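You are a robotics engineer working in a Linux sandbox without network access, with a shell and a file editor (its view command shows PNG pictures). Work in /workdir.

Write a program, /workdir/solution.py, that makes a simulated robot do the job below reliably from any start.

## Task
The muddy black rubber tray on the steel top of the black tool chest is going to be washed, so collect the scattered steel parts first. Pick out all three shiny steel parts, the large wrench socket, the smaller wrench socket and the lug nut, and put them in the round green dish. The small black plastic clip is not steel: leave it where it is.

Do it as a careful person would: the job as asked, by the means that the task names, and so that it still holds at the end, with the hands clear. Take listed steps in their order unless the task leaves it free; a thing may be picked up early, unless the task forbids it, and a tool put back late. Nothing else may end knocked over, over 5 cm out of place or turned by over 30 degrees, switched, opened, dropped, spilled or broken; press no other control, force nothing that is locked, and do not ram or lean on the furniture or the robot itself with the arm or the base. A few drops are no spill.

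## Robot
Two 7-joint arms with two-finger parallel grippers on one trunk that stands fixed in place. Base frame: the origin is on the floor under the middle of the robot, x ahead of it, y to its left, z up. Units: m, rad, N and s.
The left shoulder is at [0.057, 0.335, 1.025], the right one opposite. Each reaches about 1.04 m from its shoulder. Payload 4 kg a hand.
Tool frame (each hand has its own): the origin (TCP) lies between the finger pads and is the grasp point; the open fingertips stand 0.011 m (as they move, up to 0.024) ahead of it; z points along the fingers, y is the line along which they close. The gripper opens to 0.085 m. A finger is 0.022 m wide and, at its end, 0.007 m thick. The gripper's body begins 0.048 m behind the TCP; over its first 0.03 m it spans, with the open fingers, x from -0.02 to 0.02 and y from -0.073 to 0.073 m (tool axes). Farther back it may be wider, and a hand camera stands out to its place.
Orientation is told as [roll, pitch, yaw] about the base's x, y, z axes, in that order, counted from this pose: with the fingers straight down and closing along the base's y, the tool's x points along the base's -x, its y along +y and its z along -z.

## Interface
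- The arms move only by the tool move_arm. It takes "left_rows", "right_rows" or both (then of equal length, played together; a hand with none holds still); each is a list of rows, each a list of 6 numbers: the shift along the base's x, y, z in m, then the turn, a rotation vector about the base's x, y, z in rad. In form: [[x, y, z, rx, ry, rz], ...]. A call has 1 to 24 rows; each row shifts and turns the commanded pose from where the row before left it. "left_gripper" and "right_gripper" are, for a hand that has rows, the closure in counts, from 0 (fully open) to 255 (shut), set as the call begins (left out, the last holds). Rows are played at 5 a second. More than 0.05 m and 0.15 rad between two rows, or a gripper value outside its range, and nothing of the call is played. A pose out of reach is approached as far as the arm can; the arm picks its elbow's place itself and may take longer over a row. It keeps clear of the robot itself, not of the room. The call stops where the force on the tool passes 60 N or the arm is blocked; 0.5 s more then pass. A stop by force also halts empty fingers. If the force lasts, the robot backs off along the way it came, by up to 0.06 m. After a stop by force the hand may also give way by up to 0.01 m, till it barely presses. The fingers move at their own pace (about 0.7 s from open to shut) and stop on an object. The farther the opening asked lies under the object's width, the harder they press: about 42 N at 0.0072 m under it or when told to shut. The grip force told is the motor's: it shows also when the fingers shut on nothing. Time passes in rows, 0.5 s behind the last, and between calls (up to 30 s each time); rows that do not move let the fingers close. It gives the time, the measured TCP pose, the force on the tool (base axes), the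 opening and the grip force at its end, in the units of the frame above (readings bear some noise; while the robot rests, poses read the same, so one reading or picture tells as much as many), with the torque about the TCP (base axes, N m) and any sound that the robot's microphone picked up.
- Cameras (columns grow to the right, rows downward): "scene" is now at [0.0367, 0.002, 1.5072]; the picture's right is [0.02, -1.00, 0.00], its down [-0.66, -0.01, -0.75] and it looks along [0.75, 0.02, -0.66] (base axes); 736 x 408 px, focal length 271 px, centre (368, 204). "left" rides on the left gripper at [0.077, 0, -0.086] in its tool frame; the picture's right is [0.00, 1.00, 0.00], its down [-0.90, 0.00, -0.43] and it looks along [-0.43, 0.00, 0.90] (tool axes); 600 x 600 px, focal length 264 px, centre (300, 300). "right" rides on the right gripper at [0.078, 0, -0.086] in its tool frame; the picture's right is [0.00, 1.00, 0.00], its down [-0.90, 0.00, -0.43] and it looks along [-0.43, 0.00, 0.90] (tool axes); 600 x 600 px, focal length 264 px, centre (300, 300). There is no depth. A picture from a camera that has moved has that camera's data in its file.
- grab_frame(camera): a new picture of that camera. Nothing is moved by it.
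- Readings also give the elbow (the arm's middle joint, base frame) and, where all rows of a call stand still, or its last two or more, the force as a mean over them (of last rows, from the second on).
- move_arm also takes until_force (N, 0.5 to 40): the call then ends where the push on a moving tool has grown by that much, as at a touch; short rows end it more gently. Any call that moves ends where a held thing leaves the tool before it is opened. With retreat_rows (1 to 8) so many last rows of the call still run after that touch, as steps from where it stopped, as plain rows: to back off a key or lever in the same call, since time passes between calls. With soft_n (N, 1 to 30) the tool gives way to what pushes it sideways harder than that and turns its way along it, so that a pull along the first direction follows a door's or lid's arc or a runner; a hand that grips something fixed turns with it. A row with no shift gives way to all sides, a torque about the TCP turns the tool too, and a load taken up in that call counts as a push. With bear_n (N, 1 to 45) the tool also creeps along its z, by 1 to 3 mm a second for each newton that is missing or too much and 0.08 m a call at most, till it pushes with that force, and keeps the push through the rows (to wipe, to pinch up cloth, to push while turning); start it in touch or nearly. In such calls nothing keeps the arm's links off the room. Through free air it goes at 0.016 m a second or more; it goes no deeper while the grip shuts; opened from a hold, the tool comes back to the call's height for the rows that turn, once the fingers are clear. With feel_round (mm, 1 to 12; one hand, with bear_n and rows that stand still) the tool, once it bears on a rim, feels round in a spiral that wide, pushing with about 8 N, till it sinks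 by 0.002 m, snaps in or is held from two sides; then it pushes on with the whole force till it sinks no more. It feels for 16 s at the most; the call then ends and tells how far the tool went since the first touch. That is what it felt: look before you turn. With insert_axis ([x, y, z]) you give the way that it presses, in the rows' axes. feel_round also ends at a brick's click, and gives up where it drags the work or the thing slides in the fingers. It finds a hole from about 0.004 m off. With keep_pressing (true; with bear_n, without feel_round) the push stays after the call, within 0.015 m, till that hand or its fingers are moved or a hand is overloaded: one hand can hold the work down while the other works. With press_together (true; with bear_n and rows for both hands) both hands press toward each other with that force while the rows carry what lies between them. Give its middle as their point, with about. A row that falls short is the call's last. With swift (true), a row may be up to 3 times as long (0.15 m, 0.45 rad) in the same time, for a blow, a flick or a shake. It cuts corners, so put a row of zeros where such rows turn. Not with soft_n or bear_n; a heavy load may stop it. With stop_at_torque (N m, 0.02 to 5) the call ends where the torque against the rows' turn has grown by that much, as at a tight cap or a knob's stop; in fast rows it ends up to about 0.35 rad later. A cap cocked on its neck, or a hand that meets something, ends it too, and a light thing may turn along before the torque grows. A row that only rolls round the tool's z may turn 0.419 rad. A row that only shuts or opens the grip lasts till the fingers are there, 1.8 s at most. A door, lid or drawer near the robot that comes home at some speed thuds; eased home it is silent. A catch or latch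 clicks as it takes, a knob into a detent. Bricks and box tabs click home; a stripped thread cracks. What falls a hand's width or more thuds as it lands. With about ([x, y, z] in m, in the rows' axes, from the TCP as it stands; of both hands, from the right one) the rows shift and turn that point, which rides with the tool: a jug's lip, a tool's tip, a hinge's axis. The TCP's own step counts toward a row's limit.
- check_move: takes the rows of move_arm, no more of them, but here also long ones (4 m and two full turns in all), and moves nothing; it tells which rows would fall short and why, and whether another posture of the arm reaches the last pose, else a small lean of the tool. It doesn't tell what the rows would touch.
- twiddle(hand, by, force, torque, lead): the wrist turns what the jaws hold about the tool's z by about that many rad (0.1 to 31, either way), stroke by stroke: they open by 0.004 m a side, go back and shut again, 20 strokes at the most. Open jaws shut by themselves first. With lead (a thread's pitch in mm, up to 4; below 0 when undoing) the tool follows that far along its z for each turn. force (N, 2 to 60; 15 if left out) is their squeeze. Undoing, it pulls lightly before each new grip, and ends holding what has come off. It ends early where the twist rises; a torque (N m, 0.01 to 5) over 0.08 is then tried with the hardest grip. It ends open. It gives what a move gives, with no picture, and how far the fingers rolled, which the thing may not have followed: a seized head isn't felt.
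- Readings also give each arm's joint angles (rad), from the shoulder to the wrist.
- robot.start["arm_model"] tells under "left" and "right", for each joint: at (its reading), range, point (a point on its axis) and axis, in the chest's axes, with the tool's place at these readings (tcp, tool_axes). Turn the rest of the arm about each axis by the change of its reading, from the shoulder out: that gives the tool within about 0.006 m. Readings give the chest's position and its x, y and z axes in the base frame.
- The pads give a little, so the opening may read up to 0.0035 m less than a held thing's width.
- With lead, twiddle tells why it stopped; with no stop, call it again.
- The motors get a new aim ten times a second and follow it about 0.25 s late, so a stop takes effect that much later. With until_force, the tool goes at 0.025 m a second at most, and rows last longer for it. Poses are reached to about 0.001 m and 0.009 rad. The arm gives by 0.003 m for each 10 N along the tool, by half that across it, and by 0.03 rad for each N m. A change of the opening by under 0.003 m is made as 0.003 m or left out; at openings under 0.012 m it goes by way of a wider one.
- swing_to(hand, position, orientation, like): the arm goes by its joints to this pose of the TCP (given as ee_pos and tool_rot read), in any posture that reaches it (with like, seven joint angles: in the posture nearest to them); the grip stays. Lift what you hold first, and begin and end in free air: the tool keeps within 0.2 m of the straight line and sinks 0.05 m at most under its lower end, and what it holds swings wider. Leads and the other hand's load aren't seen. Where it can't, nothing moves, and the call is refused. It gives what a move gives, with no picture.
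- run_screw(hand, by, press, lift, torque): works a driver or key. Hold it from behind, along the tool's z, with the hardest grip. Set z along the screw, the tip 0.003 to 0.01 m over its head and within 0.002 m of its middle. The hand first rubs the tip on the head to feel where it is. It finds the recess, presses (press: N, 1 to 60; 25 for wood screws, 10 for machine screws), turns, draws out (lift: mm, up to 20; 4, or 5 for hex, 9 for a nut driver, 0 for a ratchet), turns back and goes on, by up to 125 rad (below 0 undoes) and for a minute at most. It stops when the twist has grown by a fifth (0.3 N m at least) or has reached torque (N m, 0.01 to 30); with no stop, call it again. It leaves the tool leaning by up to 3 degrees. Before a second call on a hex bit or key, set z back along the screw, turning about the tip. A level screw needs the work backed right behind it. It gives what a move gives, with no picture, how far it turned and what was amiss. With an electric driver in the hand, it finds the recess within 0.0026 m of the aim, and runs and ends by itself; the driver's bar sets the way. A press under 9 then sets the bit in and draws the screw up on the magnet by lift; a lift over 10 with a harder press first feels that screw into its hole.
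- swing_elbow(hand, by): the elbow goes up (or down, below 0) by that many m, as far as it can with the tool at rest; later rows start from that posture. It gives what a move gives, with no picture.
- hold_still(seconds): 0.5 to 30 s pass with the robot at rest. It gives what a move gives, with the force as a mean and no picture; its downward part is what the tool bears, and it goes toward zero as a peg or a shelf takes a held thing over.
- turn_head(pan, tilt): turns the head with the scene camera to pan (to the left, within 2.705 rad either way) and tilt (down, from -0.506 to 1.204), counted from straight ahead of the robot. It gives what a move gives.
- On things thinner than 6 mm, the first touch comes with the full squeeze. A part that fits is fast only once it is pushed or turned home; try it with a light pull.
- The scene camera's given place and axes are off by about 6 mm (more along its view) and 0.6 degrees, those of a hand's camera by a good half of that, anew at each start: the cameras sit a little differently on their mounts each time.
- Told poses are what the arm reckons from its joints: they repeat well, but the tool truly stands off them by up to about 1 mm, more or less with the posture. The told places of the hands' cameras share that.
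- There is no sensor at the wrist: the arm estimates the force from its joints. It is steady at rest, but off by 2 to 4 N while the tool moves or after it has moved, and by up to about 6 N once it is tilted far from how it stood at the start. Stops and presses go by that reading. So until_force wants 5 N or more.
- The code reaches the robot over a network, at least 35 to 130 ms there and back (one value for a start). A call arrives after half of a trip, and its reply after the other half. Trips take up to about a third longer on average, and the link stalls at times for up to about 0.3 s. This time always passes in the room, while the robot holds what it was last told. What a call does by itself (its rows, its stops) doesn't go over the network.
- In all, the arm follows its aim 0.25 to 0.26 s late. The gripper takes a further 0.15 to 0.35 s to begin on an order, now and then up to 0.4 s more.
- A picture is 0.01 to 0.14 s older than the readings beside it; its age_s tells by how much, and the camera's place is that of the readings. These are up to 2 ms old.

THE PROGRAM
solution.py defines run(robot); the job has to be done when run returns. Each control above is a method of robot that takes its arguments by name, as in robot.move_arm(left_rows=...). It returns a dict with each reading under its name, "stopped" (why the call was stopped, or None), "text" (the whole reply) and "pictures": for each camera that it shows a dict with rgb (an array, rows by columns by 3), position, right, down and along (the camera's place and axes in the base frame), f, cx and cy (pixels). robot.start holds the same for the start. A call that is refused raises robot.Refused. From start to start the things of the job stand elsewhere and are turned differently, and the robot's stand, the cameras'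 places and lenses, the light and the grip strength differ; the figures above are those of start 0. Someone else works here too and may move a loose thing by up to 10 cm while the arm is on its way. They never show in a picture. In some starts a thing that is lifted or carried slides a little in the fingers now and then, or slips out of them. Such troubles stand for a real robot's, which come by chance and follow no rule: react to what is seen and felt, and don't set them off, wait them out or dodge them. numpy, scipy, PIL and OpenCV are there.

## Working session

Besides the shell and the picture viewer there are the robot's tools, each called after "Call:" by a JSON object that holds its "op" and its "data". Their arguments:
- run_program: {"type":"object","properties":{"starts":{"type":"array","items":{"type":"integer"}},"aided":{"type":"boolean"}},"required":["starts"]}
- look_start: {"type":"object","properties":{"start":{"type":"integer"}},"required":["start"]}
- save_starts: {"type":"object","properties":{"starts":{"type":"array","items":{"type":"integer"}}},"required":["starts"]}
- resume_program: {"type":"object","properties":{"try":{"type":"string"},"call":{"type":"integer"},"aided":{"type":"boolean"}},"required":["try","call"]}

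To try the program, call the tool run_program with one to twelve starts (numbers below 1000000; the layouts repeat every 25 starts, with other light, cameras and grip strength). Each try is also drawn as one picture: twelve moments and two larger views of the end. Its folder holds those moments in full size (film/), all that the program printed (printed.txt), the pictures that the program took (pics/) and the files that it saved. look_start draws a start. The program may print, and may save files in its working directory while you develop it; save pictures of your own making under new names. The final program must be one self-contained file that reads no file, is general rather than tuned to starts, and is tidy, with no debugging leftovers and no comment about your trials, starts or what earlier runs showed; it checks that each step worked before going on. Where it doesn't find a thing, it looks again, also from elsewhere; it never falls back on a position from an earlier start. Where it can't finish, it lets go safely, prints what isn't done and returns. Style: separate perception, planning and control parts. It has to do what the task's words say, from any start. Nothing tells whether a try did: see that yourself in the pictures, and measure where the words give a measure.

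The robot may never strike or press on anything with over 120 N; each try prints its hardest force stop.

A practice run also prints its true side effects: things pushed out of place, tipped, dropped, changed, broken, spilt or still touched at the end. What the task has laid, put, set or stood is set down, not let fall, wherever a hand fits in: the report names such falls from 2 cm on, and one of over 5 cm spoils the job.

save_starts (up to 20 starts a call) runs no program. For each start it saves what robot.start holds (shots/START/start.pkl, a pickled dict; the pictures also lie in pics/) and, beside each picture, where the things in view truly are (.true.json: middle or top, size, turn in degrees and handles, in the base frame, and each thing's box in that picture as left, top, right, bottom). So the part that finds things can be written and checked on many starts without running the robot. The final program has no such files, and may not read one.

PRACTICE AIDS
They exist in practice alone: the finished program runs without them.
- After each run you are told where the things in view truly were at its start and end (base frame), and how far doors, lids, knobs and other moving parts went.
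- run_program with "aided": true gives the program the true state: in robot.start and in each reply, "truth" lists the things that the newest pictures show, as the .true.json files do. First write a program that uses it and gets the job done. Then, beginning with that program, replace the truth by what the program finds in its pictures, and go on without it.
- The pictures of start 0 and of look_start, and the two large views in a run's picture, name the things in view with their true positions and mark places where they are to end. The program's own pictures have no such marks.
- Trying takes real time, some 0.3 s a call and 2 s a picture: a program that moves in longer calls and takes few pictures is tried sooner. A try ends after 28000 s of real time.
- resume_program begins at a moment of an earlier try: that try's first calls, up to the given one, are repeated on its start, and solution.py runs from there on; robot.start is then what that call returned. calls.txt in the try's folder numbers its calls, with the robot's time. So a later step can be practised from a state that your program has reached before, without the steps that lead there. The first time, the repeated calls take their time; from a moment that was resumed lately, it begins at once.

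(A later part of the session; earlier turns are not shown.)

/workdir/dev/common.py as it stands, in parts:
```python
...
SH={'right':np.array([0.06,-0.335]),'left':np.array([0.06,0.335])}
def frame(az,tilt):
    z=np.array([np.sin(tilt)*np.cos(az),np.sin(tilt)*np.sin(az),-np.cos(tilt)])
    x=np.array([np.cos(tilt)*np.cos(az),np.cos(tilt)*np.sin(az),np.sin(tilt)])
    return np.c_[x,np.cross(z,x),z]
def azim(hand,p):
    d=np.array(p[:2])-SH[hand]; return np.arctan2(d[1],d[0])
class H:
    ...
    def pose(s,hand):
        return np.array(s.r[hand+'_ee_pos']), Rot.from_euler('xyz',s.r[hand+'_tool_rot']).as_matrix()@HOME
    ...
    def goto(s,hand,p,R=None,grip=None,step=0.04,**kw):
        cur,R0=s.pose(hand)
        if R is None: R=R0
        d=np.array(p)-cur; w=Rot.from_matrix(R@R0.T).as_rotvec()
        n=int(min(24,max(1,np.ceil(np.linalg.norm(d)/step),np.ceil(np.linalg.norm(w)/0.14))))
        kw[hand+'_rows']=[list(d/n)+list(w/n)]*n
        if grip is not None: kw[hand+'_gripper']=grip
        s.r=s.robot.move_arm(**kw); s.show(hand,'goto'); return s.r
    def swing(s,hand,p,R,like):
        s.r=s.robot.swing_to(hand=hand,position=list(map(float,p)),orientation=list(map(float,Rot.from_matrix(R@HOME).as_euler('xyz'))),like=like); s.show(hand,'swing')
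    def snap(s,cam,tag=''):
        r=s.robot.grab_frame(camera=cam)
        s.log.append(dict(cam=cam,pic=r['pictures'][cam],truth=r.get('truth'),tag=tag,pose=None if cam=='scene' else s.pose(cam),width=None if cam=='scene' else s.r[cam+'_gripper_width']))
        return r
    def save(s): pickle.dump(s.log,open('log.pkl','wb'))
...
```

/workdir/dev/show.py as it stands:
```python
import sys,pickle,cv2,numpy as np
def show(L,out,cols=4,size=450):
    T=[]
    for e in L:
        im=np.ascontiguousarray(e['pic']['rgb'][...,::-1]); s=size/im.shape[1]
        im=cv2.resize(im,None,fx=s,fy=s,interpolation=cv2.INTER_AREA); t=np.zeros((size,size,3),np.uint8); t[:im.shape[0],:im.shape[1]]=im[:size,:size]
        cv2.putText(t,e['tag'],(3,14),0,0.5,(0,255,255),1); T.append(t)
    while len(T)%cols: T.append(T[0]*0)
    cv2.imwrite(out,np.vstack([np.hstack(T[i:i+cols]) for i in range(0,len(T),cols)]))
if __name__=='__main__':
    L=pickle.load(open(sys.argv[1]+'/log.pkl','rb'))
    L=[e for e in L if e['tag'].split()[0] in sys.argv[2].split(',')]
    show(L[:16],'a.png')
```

Call:
{"op": "run_program", "data": {"starts": [3,4,5,6,7,8,9,10,11], "aided": true}}

```text
start 3: the program ran to its end; ended at 127 s after 89 calls; force stops 0; side effects: none; picture: runs/005_start3/film.png
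truly, at the start (base frame, m): socket middle [0.615, 0.303, 1.043], turned -90.0 degrees; detergent dish middle [0.563, -0.395, 1.031], turned 156.0 degrees; socket middle [0.535, 0.073, 1.041], turned -90.0 degrees; lug nut middle [0.625, 0.183, 1.039], turned -90.0 degrees; chest key middle [0.47, -0.259, 1.02], turned -90.0 degrees; chest lock knob middle [0.379, -0.035, 0.947], turned to 0.0 degrees (shut 0.0, open 90.0); trim clip middle [0.515, 0.223, 1.032], turned -90.0 degrees; molded floor liner middle [0.575, 0.183, 1.03], turned -90.0 degrees; foam cannon head middle [0.55, 0.829, 0.966], turned -90.0 degrees
truly, at the end (base frame, m): socket middle [0.542, -0.392, 1.04], turned -142.0 degrees; detergent dish middle [0.563, -0.395, 1.031], turned 156.0 degrees; socket middle [0.58, -0.419, 1.038], turned -144.0 degrees; lug nut middle [0.586, -0.373, 1.036], turned -135.0 degrees; chest key middle [0.47, -0.259, 1.02], turned -90.0 degrees; trim clip middle [0.515, 0.223, 1.032], turned -90.0 degrees; foam cannon head middle [0.55, 0.829, 0.966], turned -90.0 degrees
truly, parts that move: chest lock knob turns from 0 (shut) to 90 (open) degrees: 0 at the start, 0 to 0 on the way, 0 at the end; tablet power key slides from 0 (shut) to 3 (open) mm: -0 at the start, -0 to -0 on the way, -0 at the end; wide top chest drawer slides from 0 (shut) to 464 (open) mm: 0 at the start, 0 to 0 on the way, 0 at the end; tablet screen turns from 0 (shut) to 115 (open) degrees: 110.1 at the start, 110.1 to 110.1 on the way, 110.1 at the end; first left chest drawer slides from 0 (shut) to 464 (open) mm: 0 at the start, 0 to 0 on the way, 0 at the end; first right chest drawer slides from 0 (shut) to 464 (open) mm: 0 at the start, 0 to 0 on the way, 0 at the end
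    lifted small small [0.536, 0.072, 1.083] 0 [1.064, 1.101] rel [-0.0027  0.0006  0.0161]
    carried small small [0.581, -0.419, 1.079] 0 [1.061, 1.098] rel [-0.005  -0.0001  0.0196]
goto t 46.1 [0.574, -0.4175, 1.0569] [0.003, 0.613, 2.981] F [0.5, -0.5, 2.9] w 0.026 24.6 stopped in row 6 (right hand): the force on the tool changed by as muc []
    after small small [0.58, -0.419, 1.038] 0 [1.02, 1.057] rel [-0.0094  0.0006  0.0807]
    lifted lug nut lug nut [0.624, 0.183, 1.081] 0 [1.065, 1.097] rel [-0.0043 -0.0001  0.0167]
    carried lug nut lug nut [0.585, -0.374, 1.082] 0 [1.066, 1.098] rel [-0.003   0.0004  0.0161]
goto t 76.5 [0.5788, -0.3723, 1.0512] [-0.002, 0.613, 3.072] F [1.7, -0.4, 2.0] w 0.0207 24.5 stopped in row 6 (right hand): the force on the tool changed by as muc []
    after lug nut lug nut [0.586, -0.373, 1.036] 0 [1.02, 1.052] rel [-0.0091  0.0011  0.0838]
goto t 96.0 [0.6089, 0.2986, 1.096] [0.004, 0.778, -2.279] F [1.3, -0.1, -0.3] w 0.0249 0.1 stopped in row 3 (right hand): the held thing left the tool; the comma []
    lifted big big [0.612, 0.304, 1.043] 0 [1.023, 1.063] rel [-0.0329 -0.0012  0.042 ]
LOST big
    lifted big big [0.612, 0.304, 1.086] 0 [1.066, 1.106] rel [-0.0002  0.0007  0.0128]
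    carried big big [0.543, -0.391, 1.086] 1 [1.066, 1.106] rel [ 0.0001 -0.0005  0.0133]
goto t 120.1 [0.5341, -0.3913, 1.05] [0.002, 0.7, 3.023] F [1.5, -0.4, 2.8] w 0.0353 24.5 stopped in row 6 (right hand): the force on the tool changed by as muc []
    after big big [0.542, -0.392, 1.04] 0 [1.02, 1.06] rel [-0.0141  0.0001  0.079 ]

start 4: the program ran to its end; ended at 162 s after 123 calls; force stops 0; side effects: tablet dish was pushed out of place; picture: runs/005_start4/film.png
truly, at the start (base frame, m): socket middle [0.612, 0.19, 1.043], turned -90.0 degrees; detergent dish middle [0.777, -0.375, 1.031], turned 140.0 degrees; socket middle [0.532, -0.04, 1.041], turned -90.0 degrees; lug nut middle [0.622, 0.07, 1.039], turned -90.0 degrees; trim clip middle [0.512, 0.11, 1.032], turned -90.0 degrees; chest lock knob middle [0.429, -0.085, 0.947], turned to 0.0 degrees (shut 0.0, open 90.0); molded floor liner middle [0.572, 0.07, 1.03], turned -90.0 degrees; chest key middle [0.52, -0.309, 1.02], turned -90.0 degrees
truly, at the end (base frame, m): socket middle [0.804, -0.473, 1.04], turned -145.0 degrees; detergent dish middle [0.826, -0.477, 1.031], turned 127.0 degrees; socket middle [0.848, -0.501, 1.038], turned 154.0 degrees; lug nut middle [0.849, -0.456, 1.03], turned -96.0 degrees; chest key middle [0.52, -0.309, 1.02], turned -90.0 degrees; foam cannon head middle [0.6, 0.779, 0.966], turned -90.0 degrees
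truly, parts that move: chest lock knob turns from 0 (shut) to 90 (open) degrees: 0 at the start, 0 to 0 on the way, 0 at the end; wide top chest drawer slides from 0 (shut) to 464 (open) mm: 0 at the start, 0 to 0 on the way, 0 at the end; tablet screen turns from 0 (shut) to 115 (open) degrees: 110.1 at the start, 110.1 to 110.1 on the way, 110.1 at the end; tablet power key slides from 0 (shut) to 3 (open) mm: -0 at the start, -0 to -0 on the way, -0 at the end; first right chest drawer slides from 0 (shut) to 464 (open) mm: 0 at the start, 0 to 0 on the way, 0 at the end; first left chest drawer slides from 0 (shut) to 464 (open) mm: 0 at the start, 0 to 0 on the way, 0 at the end
09  0.0002  0.0144]
goto t 36.8 [0.603, -0.1474, 1.0961] [-0.002, 0.611, -2.771] F [0.7, 0.2, 1.6] w 0.0 35.1 stopped in row 6 (right hand): the held thing left the tool; the comma []
    carried small small [0.592, -0.093, 1.041] 0 [1.023, 1.06] rel [-0.0239 -0.0547  0.0506]
LOST small
    lifted small big [0.611, 0.202, 1.043] 0 [1.023, 1.063] rel [ 0.0901 -0.2599  0.1291]
    lifted small small [0.601, -0.089, 1.07] 3 [1.051, 1.089] rel [-0.0013  0.0004  0.0321]
    lifted small lug nut [0.621, 0.082, 1.039] 0 [1.023, 1.055] rel [ 0.0543 -0.1467  0.1088]
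    lifted small trim clip [0.511, 0.121, 1.032] 0 [1.023, 1.042] rel [-0.0183 -0.228   0.0665]
    carried small detergent dish [0.824, -0.473, 1.031] 0 [1.016, 1.047] rel [-0.004   0.0743  0.0771]
    carried small small [0.805, -0.397, 1.063] 3 [1.044, 1.082] rel [-0.0066  0.0003  0.0362]
goto t 65.1 [0.8325, -0.4961, 1.0719] [0.002, 0.616, 2.941] F [1.0, -1.0, 2.2] w 0.026 43.1 stopped in row 5 (right hand): the force on the tool changed by as muc []
    after small detergent dish [0.826, -0.477, 1.031] 0 [1.016, 1.047] rel [-0.028  -0.0178  0.0776]
    after small small [0.848, -0.499, 1.038] 0 [1.02, 1.057] rel [-0.0025 -0.0009  0.0868]
    lifted lug nut lug nut [0.621, 0.081, 1.082] 2 [1.065, 1.098] rel [-0.0033  0.0004  0.0155]
goto t 89.2 [0.8017, -0.3562, 1.0968] [-0.004, 0.608, 3.135] F [0.5, -0.1, 1.4] w 0.0 35.6 stopped in row 20 (right hand): the held thing left the tool; the comm []
    carried lug nut lug nut [0.832, -0.314, 1.026] 90 [1.016, 1.035] rel [-0.0157 -0.042   0.0753]
LOST lug nut
    lifted lug nut lug nut [0.831, -0.315, 1.075] 90 [1.066, 1.085] rel [-0.0073  0.0003  0.0218]
    carried lug nut lug nut [0.85, -0.456, 1.076] 90 [1.066, 1.085] rel [-0.0069  0.      0.0206]
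    after lug nut small [0.848, -0.501, 1.038] 0 [1.02, 1.057] rel [-0.005   0.0447  0.0849]
    after lug nut lug nut [0.849, -0.456, 1.03] 90 [1.02, 1.039] rel [-0.0143  0.0001  0.088 ]
    lifted big big [0.613, 0.203, 1.043] 0 [1.023, 1.063] rel [-0.0224  0.0006  0.0481]
LOST big
    lifted big big [0.613, 0.202, 1.085] 0 [1.065, 1.105] rel [-0.001   0.0007  0.0128]
    carried big big [0.805, -0.473, 1.081] 1 [1.061, 1.101] rel [-0.0029  0.0003  0.0166]
goto t 153.2 [0.7975, -0.472, 1.0552] [-0.002, 0.611, 2.963] F [0.7, -1.2, 2.1] w 0.0351 44.0 stopped in row 5 (right hand): the force on the tool changed by as muc []
    after big big [0.804, -0.473, 1.04] 0 [1.02, 1.06] rel [-0.0077 -0.0001  0.0799]

start 5: the program ran to its end; ended at 110 s after 78 calls; force stops 0; side effects: none; picture: runs/005_start5/film.png
truly, at the start (base frame, m): socket middle [0.674, 0.24, 1.043], turned -90.0 degrees; detergent dish middle [0.753, -0.201, 1.031], turned 127.0 degrees; socket middle [0.594, 0.01, 1.041], turned -90.0 degrees; lug nut middle [0.684, 0.12, 1.039], turned -90.0 degrees; chest key middle [0.47, -0.259, 1.02], turned -90.0 degrees; chest lock knob middle [0.379, -0.035, 0.947], turned to 0.0 degrees (shut 0.0, open 90.0); trim clip middle [0.574, 0.16, 1.032], turned -90.0 degrees; molded floor liner middle [0.634, 0.12, 1.03], turned -90.0 degrees; foam cannon head middle [0.55, 0.829, 0.966], turned -90.0 degrees
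truly, at the end (base frame, m): socket middle [0.731, -0.206, 1.04], turned -123.0 degrees; detergent dish middle [0.753, -0.201, 1.031], turned 127.0 degrees; socket middle [0.777, -0.218, 1.038], turned -114.0 degrees; lug nut middle [0.769, -0.172, 1.036], turned -108.0 degrees; chest key middle [0.47, -0.259, 1.02], turned -90.0 degrees; foam cannon head middle [0.55, 0.829, 0.966], turned -90.0 degrees
truly, parts that move: chest lock knob turns from 0 (shut) to 90 (open) degrees: 0 at the start, 0 to 0 on the way, 0 at the end; wide top chest drawer slides from 0 (shut) to 464 (open) mm: 0 at the start, 0 to 0 on the way, 0 at the end; tablet screen turns from 0 (shut) to 115 (open) degrees: 110.1 at the start, 110.1 to 110.1 on the way, 110.1 at the end; tablet power key slides from 0 (shut) to 3 (open) mm: -0 at the start, -0 to -0 on the way, -0 at the end; first left chest drawer slides from 0 (shut) to 464 (open) mm: 0 at the start, 0 to 0 on the way, 0 at the end
    lifted small small [0.594, 0.009, 1.084] 0 [1.066, 1.103] rel [-0.0018  0.0002  0.0148]
    carried small small [0.778, -0.217, 1.084] 0 [1.065, 1.102] rel [-0.0014 -0.0004  0.0145]
goto t 45.2 [0.7699, -0.2192, 1.0517] [-0.005, 0.609, -2.981] F [-1.0, 0.7, 1.1] w 0.0269 24.8 stopped in row 6 (right hand): the force on the tool changed by as muc []
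    after small small [0.777, -0.218, 1.038] 0 [1.02, 1.057] rel [-0.0089 -0.0005  0.0821]
    hover lug nut lug nut [0.708, 0.061, 1.039] 0 [1.023, 1.055] rel [-0.0329  0.0618  0.0576]
    lifted lug nut lug nut [0.708, 0.061, 1.082] 1 [1.065, 1.098] rel [-0.0025  0.      0.0164]
    carried lug nut lug nut [0.768, -0.172, 1.078] 1 [1.062, 1.094] rel [-0.0045 -0.0001  0.0194]
goto t 74.3 [0.7615, -0.1745, 1.0541] [0.0, 0.619, -2.915] F [0.2, 0.9, 1.5] w 0.0192 24.3 stopped in row 6 (right hand): the force on the tool changed by as muc []
    after lug nut lug nut [0.769, -0.172, 1.036] 0 [1.02, 1.052] rel [-0.0086 -0.0018  0.0837]
    lifted big big [0.673, 0.241, 1.083] 1 [1.063, 1.103] rel [-0.0016 -0.0004  0.0137]
    carried big big [0.73, -0.205, 1.08] 2 [1.06, 1.101] rel [-0.0042 -0.0006  0.0154]
goto t 102.2 [0.7242, -0.2064, 1.0543] [0.002, 0.707, -2.941] F [-0.4, 0.6, -0.2] w 0.0353 24.9 stopped in row 5 (right hand): the force on the tool changed by as muc []
    after big big [0.731, -0.206, 1.04] 0 [1.02, 1.06] rel [-0.0143  0.0001  0.0786]

start 6: the program ran to its end; ended at 114 s after 75 calls; force stops 0; side effects: none; picture: runs/005_start6/film.png
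truly, at the start (base frame, m): socket middle [0.665, 0.157, 1.043], turned -90.0 degrees; detergent dish middle [0.734, -0.332, 1.031], turned -43.0 degrees; socket middle [0.585, -0.073, 1.041], turned -90.0 degrees; lug nut middle [0.675, 0.037, 1.039], turned -90.0 degrees; chest key middle [0.52, -0.309, 1.02], turned -90.0 degrees; chest lock knob middle [0.429, -0.085, 0.947], turned to 0.0 degrees (shut 0.0, open 90.0); trim clip middle [0.565, 0.077, 1.032], turned -90.0 degrees; molded floor liner middle [0.625, 0.037, 1.03], turned -90.0 degrees
truly, at the end (base frame, m): socket middle [0.712, -0.331, 1.04], turned -129.0 degrees; detergent dish middle [0.734, -0.332, 1.031], turned -43.0 degrees; socket middle [0.754, -0.352, 1.038], turned -117.0 degrees; lug nut middle [0.754, -0.307, 1.036], turned -118.0 degrees; chest key middle [0.52, -0.309, 1.02], turned -90.0 degrees; foam cannon head middle [0.6, 0.779, 0.966], turned -90.0 degrees
truly, parts that move: chest lock knob turns from 0 (shut) to 90 (open) degrees: 0 at the start, 0 to 0 on the way, 0 at the end; wide top chest drawer slides from 0 (shut) to 464 (open) mm: 0 at the start, 0 to 0 on the way, 0 at the end; tablet power key slides from 0 (shut) to 3 (open) mm: -0 at the start, -0 to -0 on the way, -0 at the end; tablet screen turns from 0 (shut) to 115 (open) degrees: 110.1 at the start, 110.1 to 110.1 on the way, 110.1 at the end; first right chest drawer slides from 0 (shut) to 464 (open) mm: 0 at the start, 0 to 0 on the way, 0 at the end; first left chest drawer slides from 0 (shut) to 464 (open) mm: 0 at the start, 0 to 0 on the way, 0 at the end
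    lifted small small [0.585, -0.072, 1.085] 0 [1.066, 1.103] rel [-0.0004 -0.0008  0.0135]
    carried small small [0.755, -0.352, 1.084] 0 [1.066, 1.103] rel [-0.0009 -0.0009  0.0138]
    after small small [0.754, -0.352, 1.038] 0 [1.02, 1.057] rel [-0.0084 -0.0006  0.0813]
    lifted lug nut lug nut [0.674, 0.037, 1.082] 0 [1.066, 1.098] rel [-0.0028 -0.0007  0.0151]
    carried lug nut lug nut [0.754, -0.306, 1.082] 0 [1.066, 1.098] rel [-0.0028 -0.0007  0.0151]
    after lug nut lug nut [0.754, -0.307, 1.036] 0 [1.02, 1.052] rel [-0.009   0.      0.0832]
    lifted big big [0.665, 0.156, 1.085] 0 [1.066, 1.105] rel [-0.0021 -0.0006  0.0135]
    carried big big [0.712, -0.331, 1.086] 0 [1.066, 1.105] rel [-0.001  -0.0002  0.0136]
goto t 104.8 [0.7052, -0.3322, 1.0518] [0.002, 0.613, -3.136] F [0.4, -0.1, 0.2] w 0.036 26.8 stopped in row 6 (right hand): the force on the tool changed by as muc []
    after big big [0.712, -0.331, 1.04] 0 [1.02, 1.06] rel [-0.0073 -0.0006  0.0799]

start 7: the program ran to its end; ended at 109 s after 75 calls; force stops 0; side effects: none; picture: runs/005_start7/film.png
truly, at the start (base frame, m): socket middle [0.665, 0.222, 1.043], turned -90.0 degrees; detergent dish middle [0.715, -0.369, 1.031], turned 179.0 degrees; socket middle [0.585, -0.008, 1.041], turned -90.0 degrees; lug nut middle [0.675, 0.102, 1.039], turned -90.0 degrees; chest lock knob middle [0.429, -0.085, 0.947], turned to 0.0 degrees (shut 0.0, open 90.0); chest key middle [0.52, -0.309, 1.02], turned -90.0 degrees; trim clip middle [0.565, 0.142, 1.032], turned -90.0 degrees; molded floor liner middle [0.625, 0.102, 1.03], turned -90.0 degrees
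truly, at the end (base frame, m): socket middle [0.692, -0.367, 1.04], turned -136.0 degrees; detergent dish middle [0.715, -0.369, 1.031], turned 179.0 degrees; socket middle [0.734, -0.391, 1.038], turned -127.0 degrees; lug nut middle [0.737, -0.345, 1.036], turned -120.0 degrees; chest key middle [0.52, -0.309, 1.02], turned -90.0 degrees; foam cannon head middle [0.6, 0.779, 0.966], turned -90.0 degrees
truly, parts that move: chest lock knob turns from 0 (shut) to 90 (open) degrees: 0 at the start, 0 to 0 on the way, 0 at the end; wide top chest drawer slides from 0 (shut) to 464 (open) mm: 0 at the start, 0 to 0 on the way, 0 at the end; tablet screen turns from 0 (shut) to 115 (open) degrees: 110.1 at the start, 110.1 to 110.1 on the way, 110.1 at the end; tablet power key slides from 0 (shut) to 3 (open) mm: -0 at the start, -0 to -0 on the way, -0 at the end; first right chest drawer slides from 0 (shut) to 464 (open) mm: 0 at the start, 0 to 0 on the way, 0 at the end; first left chest drawer slides from 0 (shut) to 464 (open) mm: 0 at the start, 0 to 0 on the way, 0 at the end
    lifted small small [0.584, -0.007, 1.084] 0 [1.065, 1.102] rel [-0.0016 -0.0004  0.0136]
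    carried small small [0.733, -0.39, 1.084] 0 [1.066, 1.103] rel [-0.002  -0.0005  0.0135]
goto t 45.8 [0.7271, -0.391, 1.0505] [-0.002, 0.618, 3.057] F [0.2, 0.8, 1.4] w 0.0273 28.1 stopped in row 5 (right hand): the force on the tool changed by as muc []
    after small small [0.734, -0.391, 1.038] 0 [1.02, 1.057] rel [-0.0088  0.0006  0.0817]
    lifted lug nut lug nut [0.676, 0.102, 1.082] 0 [1.066, 1.098] rel [-0.0016  0.0004  0.0159]
    carried lug nut lug nut [0.737, -0.345, 1.082] 0 [1.066, 1.098] rel [-0.0016  0.0002  0.0161]
goto t 72.4 [0.729, -0.3456, 1.0502] [-0.002, 0.614, 3.128] F [1.0, -1.1, 0.8] w 0.0191 27.9 stopped in row 6 (right hand): the force on the tool changed by as muc []
    after lug nut lug nut [0.737, -0.345, 1.036] 0 [1.02, 1.052] rel [-0.0087  0.0002  0.0838]
    lifted big big [0.665, 0.222, 1.086] 0 [1.066, 1.106] rel [-0.001   0.0001  0.0126]
    carried big big [0.693, -0.369, 1.086] 0 [1.066, 1.106] rel [-0.0013  0.      0.012 ]
goto t 100.8 [0.6854, -0.3672, 1.0501] [0.0, 0.696, 3.089] F [-1.6, -0.4, 0.6] w 0.0357 27.6 stopped in row 6 (right hand): the force on the tool changed by as muc []
    after big big [0.692, -0.367, 1.04] 0 [1.02, 1.06] rel [-0.0155 -0.0007  0.0784]

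start 8: the program ran to its end; ended at 136 s after 99 calls; force stops 0; side effects: none; picture: runs/005_start8/film.png
truly, at the start (base frame, m): socket middle [0.786, 0.24, 1.043], turned -90.0 degrees; detergent dish middle [0.783, -0.307, 1.031], turned -123.0 degrees; socket middle [0.706, 0.01, 1.041], turned -90.0 degrees; lug nut middle [0.796, 0.12, 1.039], turned -90.0 degrees; chest key middle [0.57, -0.259, 1.02], turned -90.0 degrees; chest lock knob middle [0.479, -0.035, 0.947], turned to 0.0 degrees (shut 0.0, open 90.0); trim clip middle [0.686, 0.16, 1.032], turned -90.0 degrees
truly, at the end (base frame, m): socket middle [0.76, -0.308, 1.04], turned -132.0 degrees; detergent dish middle [0.783, -0.307, 1.031], turned -123.0 degrees; socket middle [0.803, -0.327, 1.038], turned -118.0 degrees; lug nut middle [0.801, -0.281, 1.036], turned -117.0 degrees; chest key middle [0.57, -0.259, 1.02], turned -90.0 degrees
truly, parts that move: chest lock knob turns from 0 (shut) to 90 (open) degrees: 0 at the start, 0 to 0 on the way, 0 at the end; wide top chest drawer slides from 0 (shut) to 464 (open) mm: 0 at the start, 0 to 0 on the way, 0 at the end; tablet power key slides from 0 (shut) to 3 (open) mm: -0 at the start, -0 to -0 on the way, -0 at the end; tablet screen turns from 0 (shut) to 115 (open) degrees: 110.1 at the start, 110.1 to 110.1 on the way, 110.1 at the end; first right chest drawer slides from 0 (shut) to 464 (open) mm: 0 at the start, 0 to 0 on the way, 0 at the end; first left chest drawer slides from 0 (shut) to 464 (open) mm: 0 at the start, 0 to 0 on the way, 0 at the end
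    lifted small small [0.706, 0.01, 1.084] 0 [1.066, 1.102] rel [-0.0016 -0.      0.0137]
    carried small small [0.803, -0.328, 1.084] 0 [1.066, 1.103] rel [-0.0017  0.0002  0.0137]
    after small small [0.803, -0.327, 1.038] 0 [1.02, 1.057] rel [-0.0091 -0.0007  0.0809]
    lifted lug nut lug nut [0.796, 0.12, 1.081] 0 [1.065, 1.097] rel [-0.0042  0.0002  0.0156]
    carried lug nut lug nut [0.802, -0.282, 1.081] 0 [1.065, 1.097] rel [-0.0042 -0.0002  0.0156]
    after lug nut lug nut [0.801, -0.281, 1.036] 0 [1.02, 1.052] rel [-0.0238 -0.0011  0.0794]
RELAY
    lifted big big [0.786, 0.24, 1.085] 0 [1.065, 1.105] rel [-0.0001 -0.0003  0.0124]
    carried big big [0.747, 0.05, 1.086] 1 [1.065, 1.106] rel [ 0.0004 -0.0002  0.0121]
goto t 97.7 [0.7374, 0.0528, 1.0523] [0.0, 0.707, 2.75] F [-1.9, 1.4, -1.1] w 0.0364 23.5 stopped in row 5 (left hand): the force on the tool changed by as much []
    after big big [0.745, 0.05, 1.043] 0 [1.023, 1.063] rel [-0.0135  0.0009  0.0765]
    lifted big big [0.745, 0.05, 1.086] 0 [1.066, 1.105] rel [-0.0013 -0.0003  0.0128]
    carried big big [0.76, -0.307, 1.086] 1 [1.066, 1.106] rel [-0.0021 -0.0005  0.0125]
goto t 127.7 [0.754, -0.3081, 1.0514] [-0.002, 0.62, -3.107] F [2.2, 0.8, -0.2] w 0.0353 23.4 stopped in row 6 (right hand): the force on the tool changed by as muc []
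    after big big [0.76, -0.308, 1.04] 0 [1.02, 1.06] rel [-0.0074 -0.0006  0.0791]

start 9: the program ran to its end; ended at 106 s after 75 calls; force stops 0; side effects: none; picture: runs/005_start9/film.png
truly, at the start (base frame, m): socket middle [0.615, 0.152, 1.043], turned -90.0 degrees; detergent dish middle [0.619, -0.295, 1.031], turned -55.0 degrees; socket middle [0.535, -0.078, 1.041], turned -90.0 degrees; lug nut middle [0.625, 0.032, 1.039], turned -90.0 degrees; trim clip middle [0.515, 0.072, 1.032], turned -90.0 degrees; chest lock knob middle [0.379, -0.085, 0.947], turned to 0.0 degrees (shut 0.0, open 90.0); chest key middle [0.47, -0.309, 1.02], turned -90.0 degrees; molded floor liner middle [0.575, 0.032, 1.03], turned -90.0 degrees
truly, at the end (base frame, m): socket middle [0.598, -0.297, 1.04], turned -130.0 degrees; detergent dish middle [0.619, -0.295, 1.031], turned -55.0 degrees; socket middle [0.64, -0.315, 1.038], turned -117.0 degrees; lug nut middle [0.637, -0.269, 1.036], turned -114.0 degrees; chest key middle [0.47, -0.309, 1.02], turned -90.0 degrees; foam cannon head middle [0.55, 0.779, 0.966], turned -90.0 degrees
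truly, parts that move: chest lock knob turns from 0 (shut) to 90 (open) degrees: 0 at the start, 0 to 0 on the way, 0 at the end; wide top chest drawer slides from 0 (shut) to 464 (open) mm: 0 at the start, 0 to 0 on the way, 0 at the end; tablet screen turns from 0 (shut) to 115 (open) degrees: 110.1 at the start, 110.1 to 110.1 on the way, 110.1 at the end; tablet power key slides from 0 (shut) to 3 (open) mm: -0 at the start, -0 to -0 on the way, -0 at the end; first right chest drawer slides from 0 (shut) to 464 (open) mm: 0 at the start, 0 to 0 on the way, 0 at the end; first left chest drawer slides from 0 (shut) to 464 (open) mm: 0 at the start, 0 to 0 on the way, 0 at the end
    lifted small small [0.535, -0.079, 1.084] 0 [1.066, 1.103] rel [-0.0019  0.0002  0.0142]
    carried small small [0.64, -0.315, 1.084] 0 [1.066, 1.102] rel [-0.0021 -0.0002  0.0138]
goto t 43.5 [0.6333, -0.3149, 1.0508] [0.002, 0.616, -3.112] F [-0.4, -0.6, 1.9] w 0.0273 21.8 stopped in row 6 (right hand): the force on the tool changed by as muc []
    after small small [0.64, -0.315, 1.038] 0 [1.02, 1.057] rel [-0.0089  0.001   0.0807]
    lifted lug nut lug nut [0.625, 0.032, 1.082] 1 [1.066, 1.098] rel [-0.0029 -0.0002  0.0158]
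    carried lug nut lug nut [0.636, -0.269, 1.08] 0 [1.064, 1.096] rel [-0.0048  0.0001  0.0176]
goto t 69.2 [0.6302, -0.2692, 1.053] [-0.002, 0.609, -3.028] F [0.0, -0.3, 2.8] w 0.0192 21.9 stopped in row 6 (right hand): the force on the tool changed by as muc []
    after lug nut lug nut [0.637, -0.269, 1.036] 0 [1.02, 1.052] rel [-0.0093  0.0004  0.0836]
    lifted big big [0.615, 0.152, 1.085] 0 [1.065, 1.104] rel [-0.0004 -0.0002  0.0129]
    carried big big [0.597, -0.297, 1.081] 0 [1.061, 1.101] rel [-0.0023 -0.0001  0.0164]
goto t 98.3 [0.5906, -0.2965, 1.0546] [0.003, 0.613, -3.067] F [0.8, -0.9, 1.1] w 0.0357 22.2 stopped in row 5 (right hand): the force on the tool changed by as muc []
    after big big [0.598, -0.297, 1.04] 0 [1.02, 1.06] rel [-0.0066  0.0002  0.0798]

start 10: the program ran to its end; ended at 128 s after 92 calls; force stops 0; side effects: none; picture: runs/005_start10/film.png
truly, at the start (base frame, m): socket middle [0.615, 0.19, 1.043], turned -90.0 degrees; detergent dish middle [0.645, -0.381, 1.031], turned 58.0 degrees; socket middle [0.535, -0.04, 1.041], turned -90.0 degrees; lug nut middle [0.625, 0.07, 1.039], turned -90.0 degrees; chest key middle [0.47, -0.259, 1.02], turned -90.0 degrees; chest lock knob middle [0.379, -0.035, 0.947], turned to 0.0 degrees (shut 0.0, open 90.0); trim clip middle [0.515, 0.11, 1.032], turned -90.0 degrees; molded floor liner middle [0.575, 0.07, 1.03], turned -90.0 degrees
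truly, at the end (base frame, m): socket middle [0.623, -0.378, 1.038], turned -94.0 degrees; detergent dish middle [0.645, -0.381, 1.031], turned 58.0 degrees; socket middle [0.664, -0.402, 1.038], turned -132.0 degrees; lug nut middle [0.668, -0.357, 1.036], turned -122.0 degrees; chest key middle [0.47, -0.259, 1.02], turned -90.0 degrees; foam cannon head middle [0.55, 0.829, 0.966], turned -90.0 degrees
truly, parts that move: chest lock knob turns from 0 (shut) to 90 (open) degrees: 0 at the start, 0 to 0 on the way, 0 at the end; wide top chest drawer slides from 0 (shut) to 464 (open) mm: 0 at the start, 0 to 0 on the way, 0 at the end; tablet screen turns from 0 (shut) to 115 (open) degrees: 110.1 at the start, 110.1 to 110.1 on the way, 110.1 at the end; tablet power key slides from 0 (shut) to 3 (open) mm: -0 at the start, -0 to -0 on the way, -0 at the end; first right chest drawer slides from 0 (shut) to 464 (open) mm: 0 at the start, 0 to 0 on the way, 0 at the end; first left chest drawer slides from 0 (shut) to 464 (open) mm: 0 at the start, 0 to 0 on the way, 0 at the end
    lifted small small [0.535, -0.04, 1.084] 0 [1.066, 1.103] rel [-0.0014 -0.0005  0.0149]
    carried small small [0.664, -0.402, 1.084] 1 [1.065, 1.102] rel [-0.0018 -0.0012  0.0142]
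goto t 44.8 [0.6572, -0.4019, 1.0512] [0.004, 0.611, 3.037] F [-3.4, 0.3, 0.0] w 0.0269 33.4 stopped in row 6 (right hand): the force on the tool changed by as muc []
    after small small [0.664, -0.402, 1.038] 0 [1.02, 1.057] rel [-0.0077 -0.0018  0.0818]
    lifted lug nut lug nut [0.625, 0.071, 1.081] 0 [1.065, 1.097] rel [-0.0028 -0.0006  0.016 ]
    carried lug nut lug nut [0.666, -0.356, 1.082] 0 [1.066, 1.098] rel [-0.0027 -0.0012  0.0159]
    after lug nut lug nut [0.668, -0.357, 1.036] 0 [1.02, 1.052] rel [-0.0082 -0.0001  0.0831]
    lifted big big [0.615, 0.192, 1.086] 0 [1.066, 1.106] rel [-0.0002 -0.0007  0.0132]
goto t 93.9 [0.6105, 0.081, 1.0967] [-0.002, 0.613, -2.536] F [-0.9, -1.7, -1.1] w 0.0 20.9 stopped in row 5 (right hand): the held thing left the tool; the comma []
    carried big big [0.652, 0.156, 1.041] 90 [1.017, 1.065] rel [ 0.0307 -0.038   0.0898]
LOST big
goto t 107.0 [0.6454, 0.1528, 1.0484] [0.001, 0.611, -2.445] F [-1.4, -0.1, -0.1] w 0.0352 34.2 stopped in row 1 (right hand): the held thing left the tool; the comma []
    lifted big big [0.649, 0.157, 1.09] 90 [1.068, 1.112] rel [ 0.0004 -0.0009  0.0093]
    carried big big [0.622, -0.379, 1.084] 75 [1.058, 1.111] rel [-0.0034 -0.0007  0.014 ]
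goto t 119.5 [0.616, -0.3785, 1.0549] [0.0, 0.607, 3.061] F [-3.3, 1.9, -0.2] w 0.0352 33.5 stopped in row 6 (right hand): the force on the tool changed by as muc []
    after big big [0.623, -0.378, 1.038] 90 [1.015, 1.06] rel [-0.0085 -0.001   0.0818]

start 11: the program ran to its end; ended at 106 s after 75 calls; force stops 0; side effects: none; picture: runs/005_start11/film.png
truly, at the start (base frame, m): socket middle [0.665, 0.235, 1.043], turned -90.0 degrees; detergent dish middle [0.791, -0.175, 1.031], turned -172.0 degrees; socket middle [0.585, 0.005, 1.041], turned -90.0 degrees; lug nut middle [0.675, 0.115, 1.039], turned -90.0 degrees; chest lock knob middle [0.429, -0.085, 0.947], turned to 0.0 degrees (shut 0.0, open 90.0); chest key middle [0.52, -0.309, 1.02], turned -90.0 degrees; trim clip middle [0.565, 0.155, 1.032], turned -90.0 degrees; molded floor liner middle [0.625, 0.115, 1.03], turned -90.0 degrees
truly, at the end (base frame, m): socket middle [0.771, -0.181, 1.04], turned -121.0 degrees; detergent dish middle [0.792, -0.176, 1.031], turned -172.0 degrees; socket middle [0.816, -0.192, 1.038], turned -113.0 degrees; lug nut middle [0.807, -0.148, 1.036], turned -105.0 degrees; chest key middle [0.52, -0.309, 1.02], turned -90.0 degrees; foam cannon head middle [0.6, 0.779, 0.966], turned -90.0 degrees
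truly, parts that move: chest lock knob turns from 0 (shut) to 90 (open) degrees: 0 at the start, 0 to 0 on the way, 0 at the end; wide top chest drawer slides from 0 (shut) to 464 (open) mm: 0 at the start, 0 to 0 on the way, 0 at the end; tablet screen turns from 0 (shut) to 115 (open) degrees: 110.1 at the start, 110.1 to 110.1 on the way, 110.1 at the end; tablet power key slides from 0 (shut) to 3 (open) mm: -0 at the start, -0 to -0 on the way, -0 at the end; first left chest drawer slides from 0 (shut) to 464 (open) mm: 0 at the start, 0 to 0 on the way, 0 at the end
    lifted small small [0.585, 0.005, 1.084] 0 [1.066, 1.103] rel [-0.0019  0.0005  0.0143]
    carried small small [0.814, -0.191, 1.084] 0 [1.065, 1.102] rel [-0.0022 -0.0003  0.0138]
goto t 44.1 [0.8089, -0.1919, 1.051] [-0.002, 0.616, -2.955] F [0.2, 0.5, 3.0] w 0.0272 31.6 stopped in row 6 (right hand): the force on the tool changed by as muc []
    after small small [0.815, -0.191, 1.038] 0 [1.02, 1.057] rel [-0.0076 -0.0003  0.0822]
    lifted lug nut lug nut [0.675, 0.115, 1.082] 0 [1.066, 1.098] rel [-0.0024  0.      0.0152]
    carried lug nut lug nut [0.805, -0.146, 1.082] 0 [1.066, 1.098] rel [-0.0019 -0.0002  0.016 ]
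    after lug nut lug nut [0.807, -0.148, 1.036] 0 [1.02, 1.052] rel [-0.0092  0.0018  0.0839]
    lifted big big [0.664, 0.235, 1.086] 0 [1.066, 1.106] rel [-0.0009 -0.0003  0.0126]
    carried big big [0.77, -0.18, 1.086] 0 [1.066, 1.106] rel [-0.0011  0.0005  0.0125]
goto t 96.9 [0.7633, -0.1825, 1.0501] [-0.003, 0.698, -2.934] F [1.0, -0.3, 2.0] w 0.0355 31.9 stopped in row 6 (right hand): the force on the tool changed by as muc []
    after big big [0.771, -0.181, 1.04] 0 [1.02, 1.06] rel [-0.0141 -0.0001  0.0792]
```

```bash
cd /workdir; cat runs/005_start4/printed.txt | cut -c1-200 | head -12; python dev/show.py runs/005_start4 hover,down,lifted,carried,lost
```

```text
    lifted small small [0.532, -0.04, 1.084] 0 [1.066, 1.103] rel [-0.0009  0.0002  0.0144]
goto t 36.8 [0.603, -0.1474, 1.0961] [-0.002, 0.611, -2.771] F [0.7, 0.2, 1.6] w 0.0 35.1 stopped in row 6 (right hand): the held thing left the tool; the comma []
    carried small small [0.592, -0.093, 1.041] 0 [1.023, 1.06] rel [-0.0239 -0.0547  0.0506]
LOST small
    lifted small big [0.611, 0.202, 1.043] 0 [1.023, 1.063] rel [ 0.0901 -0.2599  0.1291]
    lifted small small [0.601, -0.089, 1.07] 3 [1.051, 1.089] rel [-0.0013  0.0004  0.0321]
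    lifted small lug nut [0.621, 0.082, 1.039] 0 [1.023, 1.055] rel [ 0.0543 -0.1467  0.1088]
    lifted small trim clip [0.511, 0.121, 1.032] 0 [1.023, 1.042] rel [-0.0183 -0.228   0.0665]
    carried small detergent dish [0.824, -0.473, 1.031] 0 [1.016, 1.047] rel [-0.004   0.0743  0.0771]
    carried small small [0.805, -0.397, 1.063] 3 [1.044, 1.082] rel [-0.0066  0.0003  0.0362]
goto t 65.1 [0.8325, -0.4961, 1.0719] [0.002, 0.616, 2.941] F [1.0, -1.0, 2.2] w 0.026 43.1 stopped in row 5 (right hand): the force on the tool changed by as muc []
    after small detergent dish [0.826, -0.477, 1.031] 0 [1.016, 1.047] rel [-0.028  -0.0178  0.0776]
```

View /workdir/a.png

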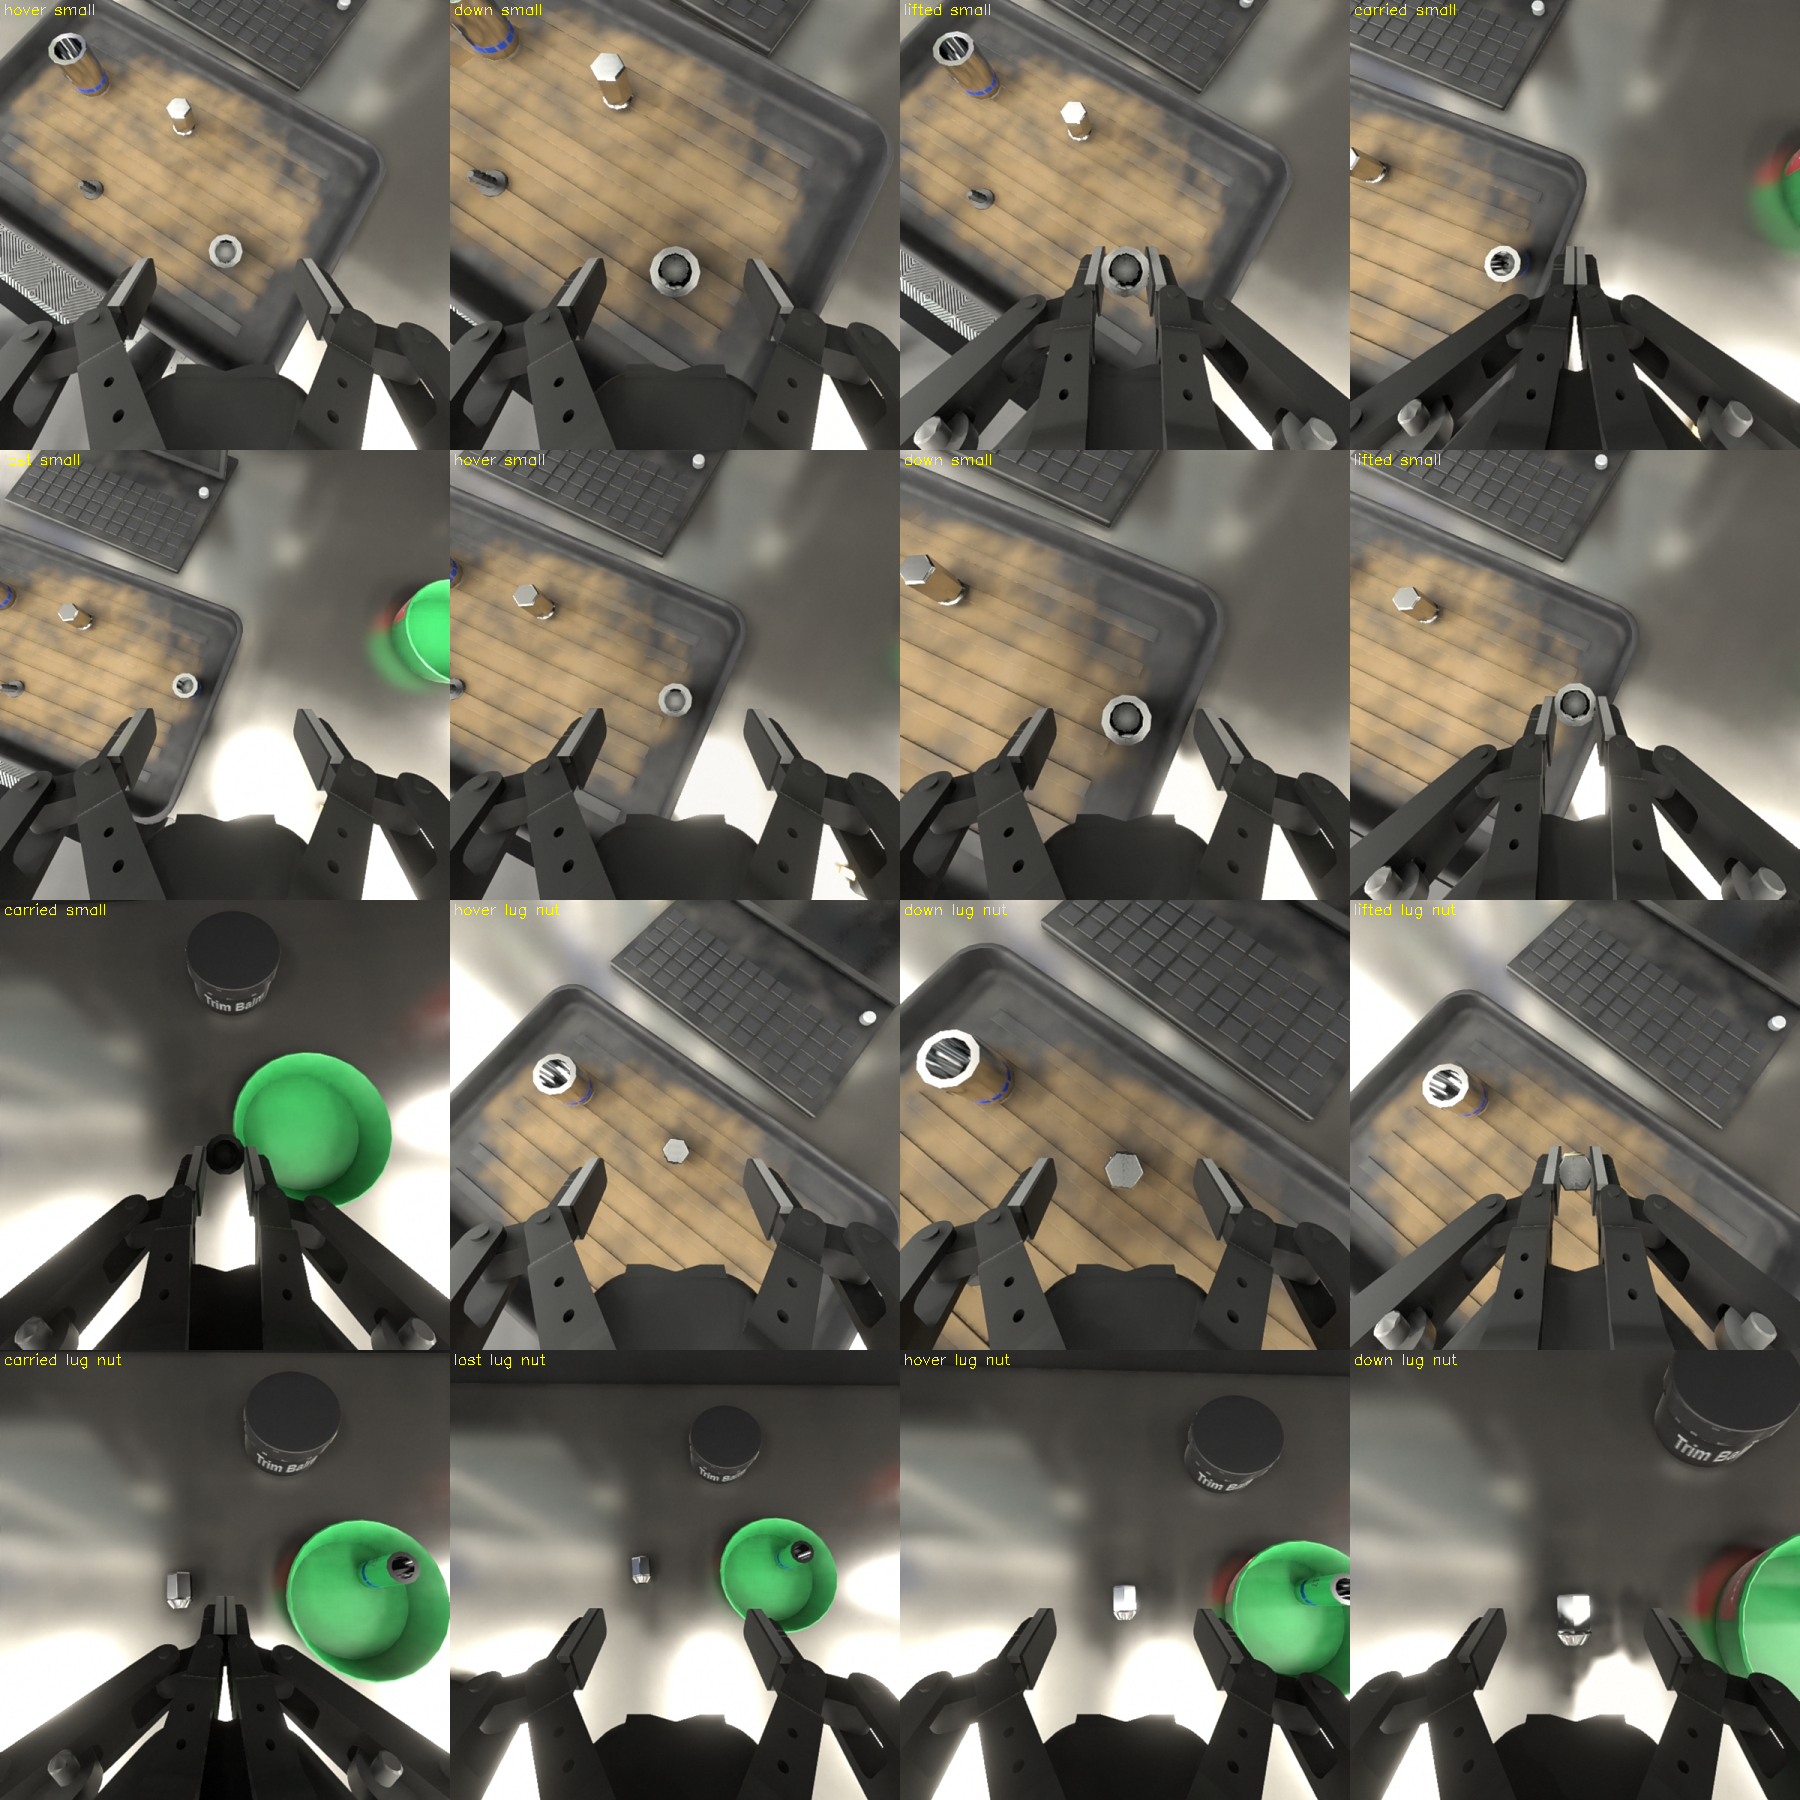

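```bash
cd /workdir; cat > dev/scatter.py <<'EOF'
def run(robot):
    h=H(robot); rad=np.radians
    rng=np.random.default_rng(int(robot.start['pictures']['right']['rgb'][::7,::7].sum()))
    for c in ('left','right'): h.log.append(dict(cam=c,pic=robot.start['pictures'][c],truth=robot.start['truth'],tag='start',pose=h.pose(c),width=0.0853))
    PARK={'right':([0.42,-0.55,1.25],frame(-0.5,rad(35))),'left':([0.42,0.55,1.25],frame(0.5,rad(35)))}
    for hand in PARK: h.swing(hand,*PARK[hand],[-0.5,0.2,0,1.2,0,1.2,0])
    h.r=robot.turn_head(pan=0.0,tilt=0.65)
    known={}
    def look(cam,tag):
        if cam!='scene': h.r=robot.hold_still(seconds=0.5)
        for t in h.snap(cam,tag)['truth']:
            n=t['name']
            if n=='socket': n='big' if min(t['size'])>0.033 else 'small'
            known[n]=t
    look('scene','scene')
    P=lambda n:np.array(known[n]['centre'])
    def reach(hand,p,tilt,z=1.11):
        R=frame(azim(hand,p),tilt); w=np.array([p[0],p[1],z])-0.3095*R[:,2]
        return np.linalg.norm(w-[*SH[hand],1.025])<0.722
    def tilt_for(hand,*ps,z=1.11):
        for t in (35,40,45,50,55):
            if all(reach(hand,p,rad(t),z) for p in ps): break
        return rad(t)
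    def over(hand,p,z,tilt,back=0,side=0,**kw):
        az=azim(hand,p); u=np.array([np.cos(az),np.sin(az)]); v=np.array([-u[1],u[0]])
        q=p[:2]-back*u+side*v
        if tilt is None: tilt=tilt_for(hand,q,z=z)
        return h.goto(hand,list(q)+[z],frame(az,tilt),**kw)
    mid=P('lug nut')-[0.05,0,0]; dish=P('detergent dish')
    for back,side in ((0.17,-0.06),(0.12,0.08),(0.04,0.0)): over('right',mid,1.17,None,back,side); look('right','survey')
    gap=(mid+[0,-0.2,0]+dish)/2
    for back,side in ((0.17,-0.05),(0.12,0.05)): over('right',gap,1.17,None,back,side); look('right','gap')
    spots=[mid+[rng.uniform(-.07,.07),rng.uniform(-.16,-.1),0], mid+[rng.uniform(-.08,.08),rng.uniform(-.08,0),0],
           np.array([np.clip(dish[0]+rng.choice([-1,1])*0.13,mid[0]-0.05,0.78),mid[1]-0.28,0]),dish, np.array([mid[0]+rng.uniform(-.03,.08),mid[1]-0.27,0])]
    order=rng.permutation(5)
    for n,k in zip(('small','lug nut','big'),order):
        t=tilt_for('right',P(n))
        for _ in range(3):
            p=P(n); over('right',p,1.105,t,0.02,grip=0); look('right','hover '+n)
            if np.linalg.norm(P(n)-p)<0.004: break
        t=tilt_for('right',P(n))
        over('right',p,1.10,t,0.012*np.sin(t)); over('right',p,1.023+0.021+0.012*np.cos(t),t,0.012*np.sin(t),step=0.02)
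        h.goto('right',h.pose('right')[0],grip=255); h.goto('right',h.pose('right')[0]+[0,0,0.05])
        s=spots[k]; az=azim('right',s); t2=tilt_for('right',s)
        over('right',s,1.10,t2)
        if rng.random()<0.85:
            ax=az+rng.uniform(-0.7,0.7)
            R=Rot.from_rotvec(np.array([np.cos(ax),np.sin(ax),0])*rng.choice([-1,1])*rng.uniform(0.8,0.95)).as_matrix()@frame(az,t2)
            if R[2,2]>-0.35: R=Rot.from_rotvec(np.array([np.cos(az),np.sin(az),0])*0.85).as_matrix()@frame(az,t2)
            h.goto('right',[s[0],s[1],1.095],R); h.goto('right',[s[0],s[1],1.078])
        else: over('right',s,1.06,t2)
        h.goto('right',h.pose('right')[0],grip=90); h.goto('right',h.pose('right')[0]+[0,0,0.04]); over('right',s,1.15,None,0.08,-0.04,grip=0); look('right','find '+n)
        over('right',s,1.15,None,0.08,0.04); look('right','find '+n)
        print(n,known[n])
    for n in ('small','lug nut','big'):
        p=P(n)
        if p[2]<1: continue
        for back,side,z in ((0.08,-0.04,1.15),(0.05,0.03,1.105),(0.01,-0.01,1.10)): over('right',p,z,None,back,side); look('right','near '+n)
    h.goto('right',*PARK['right']); look('scene','end')
    h.save()
EOF
cat dev/common.py dev/scatter.py > solution.py
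```

```text
(no output)
```

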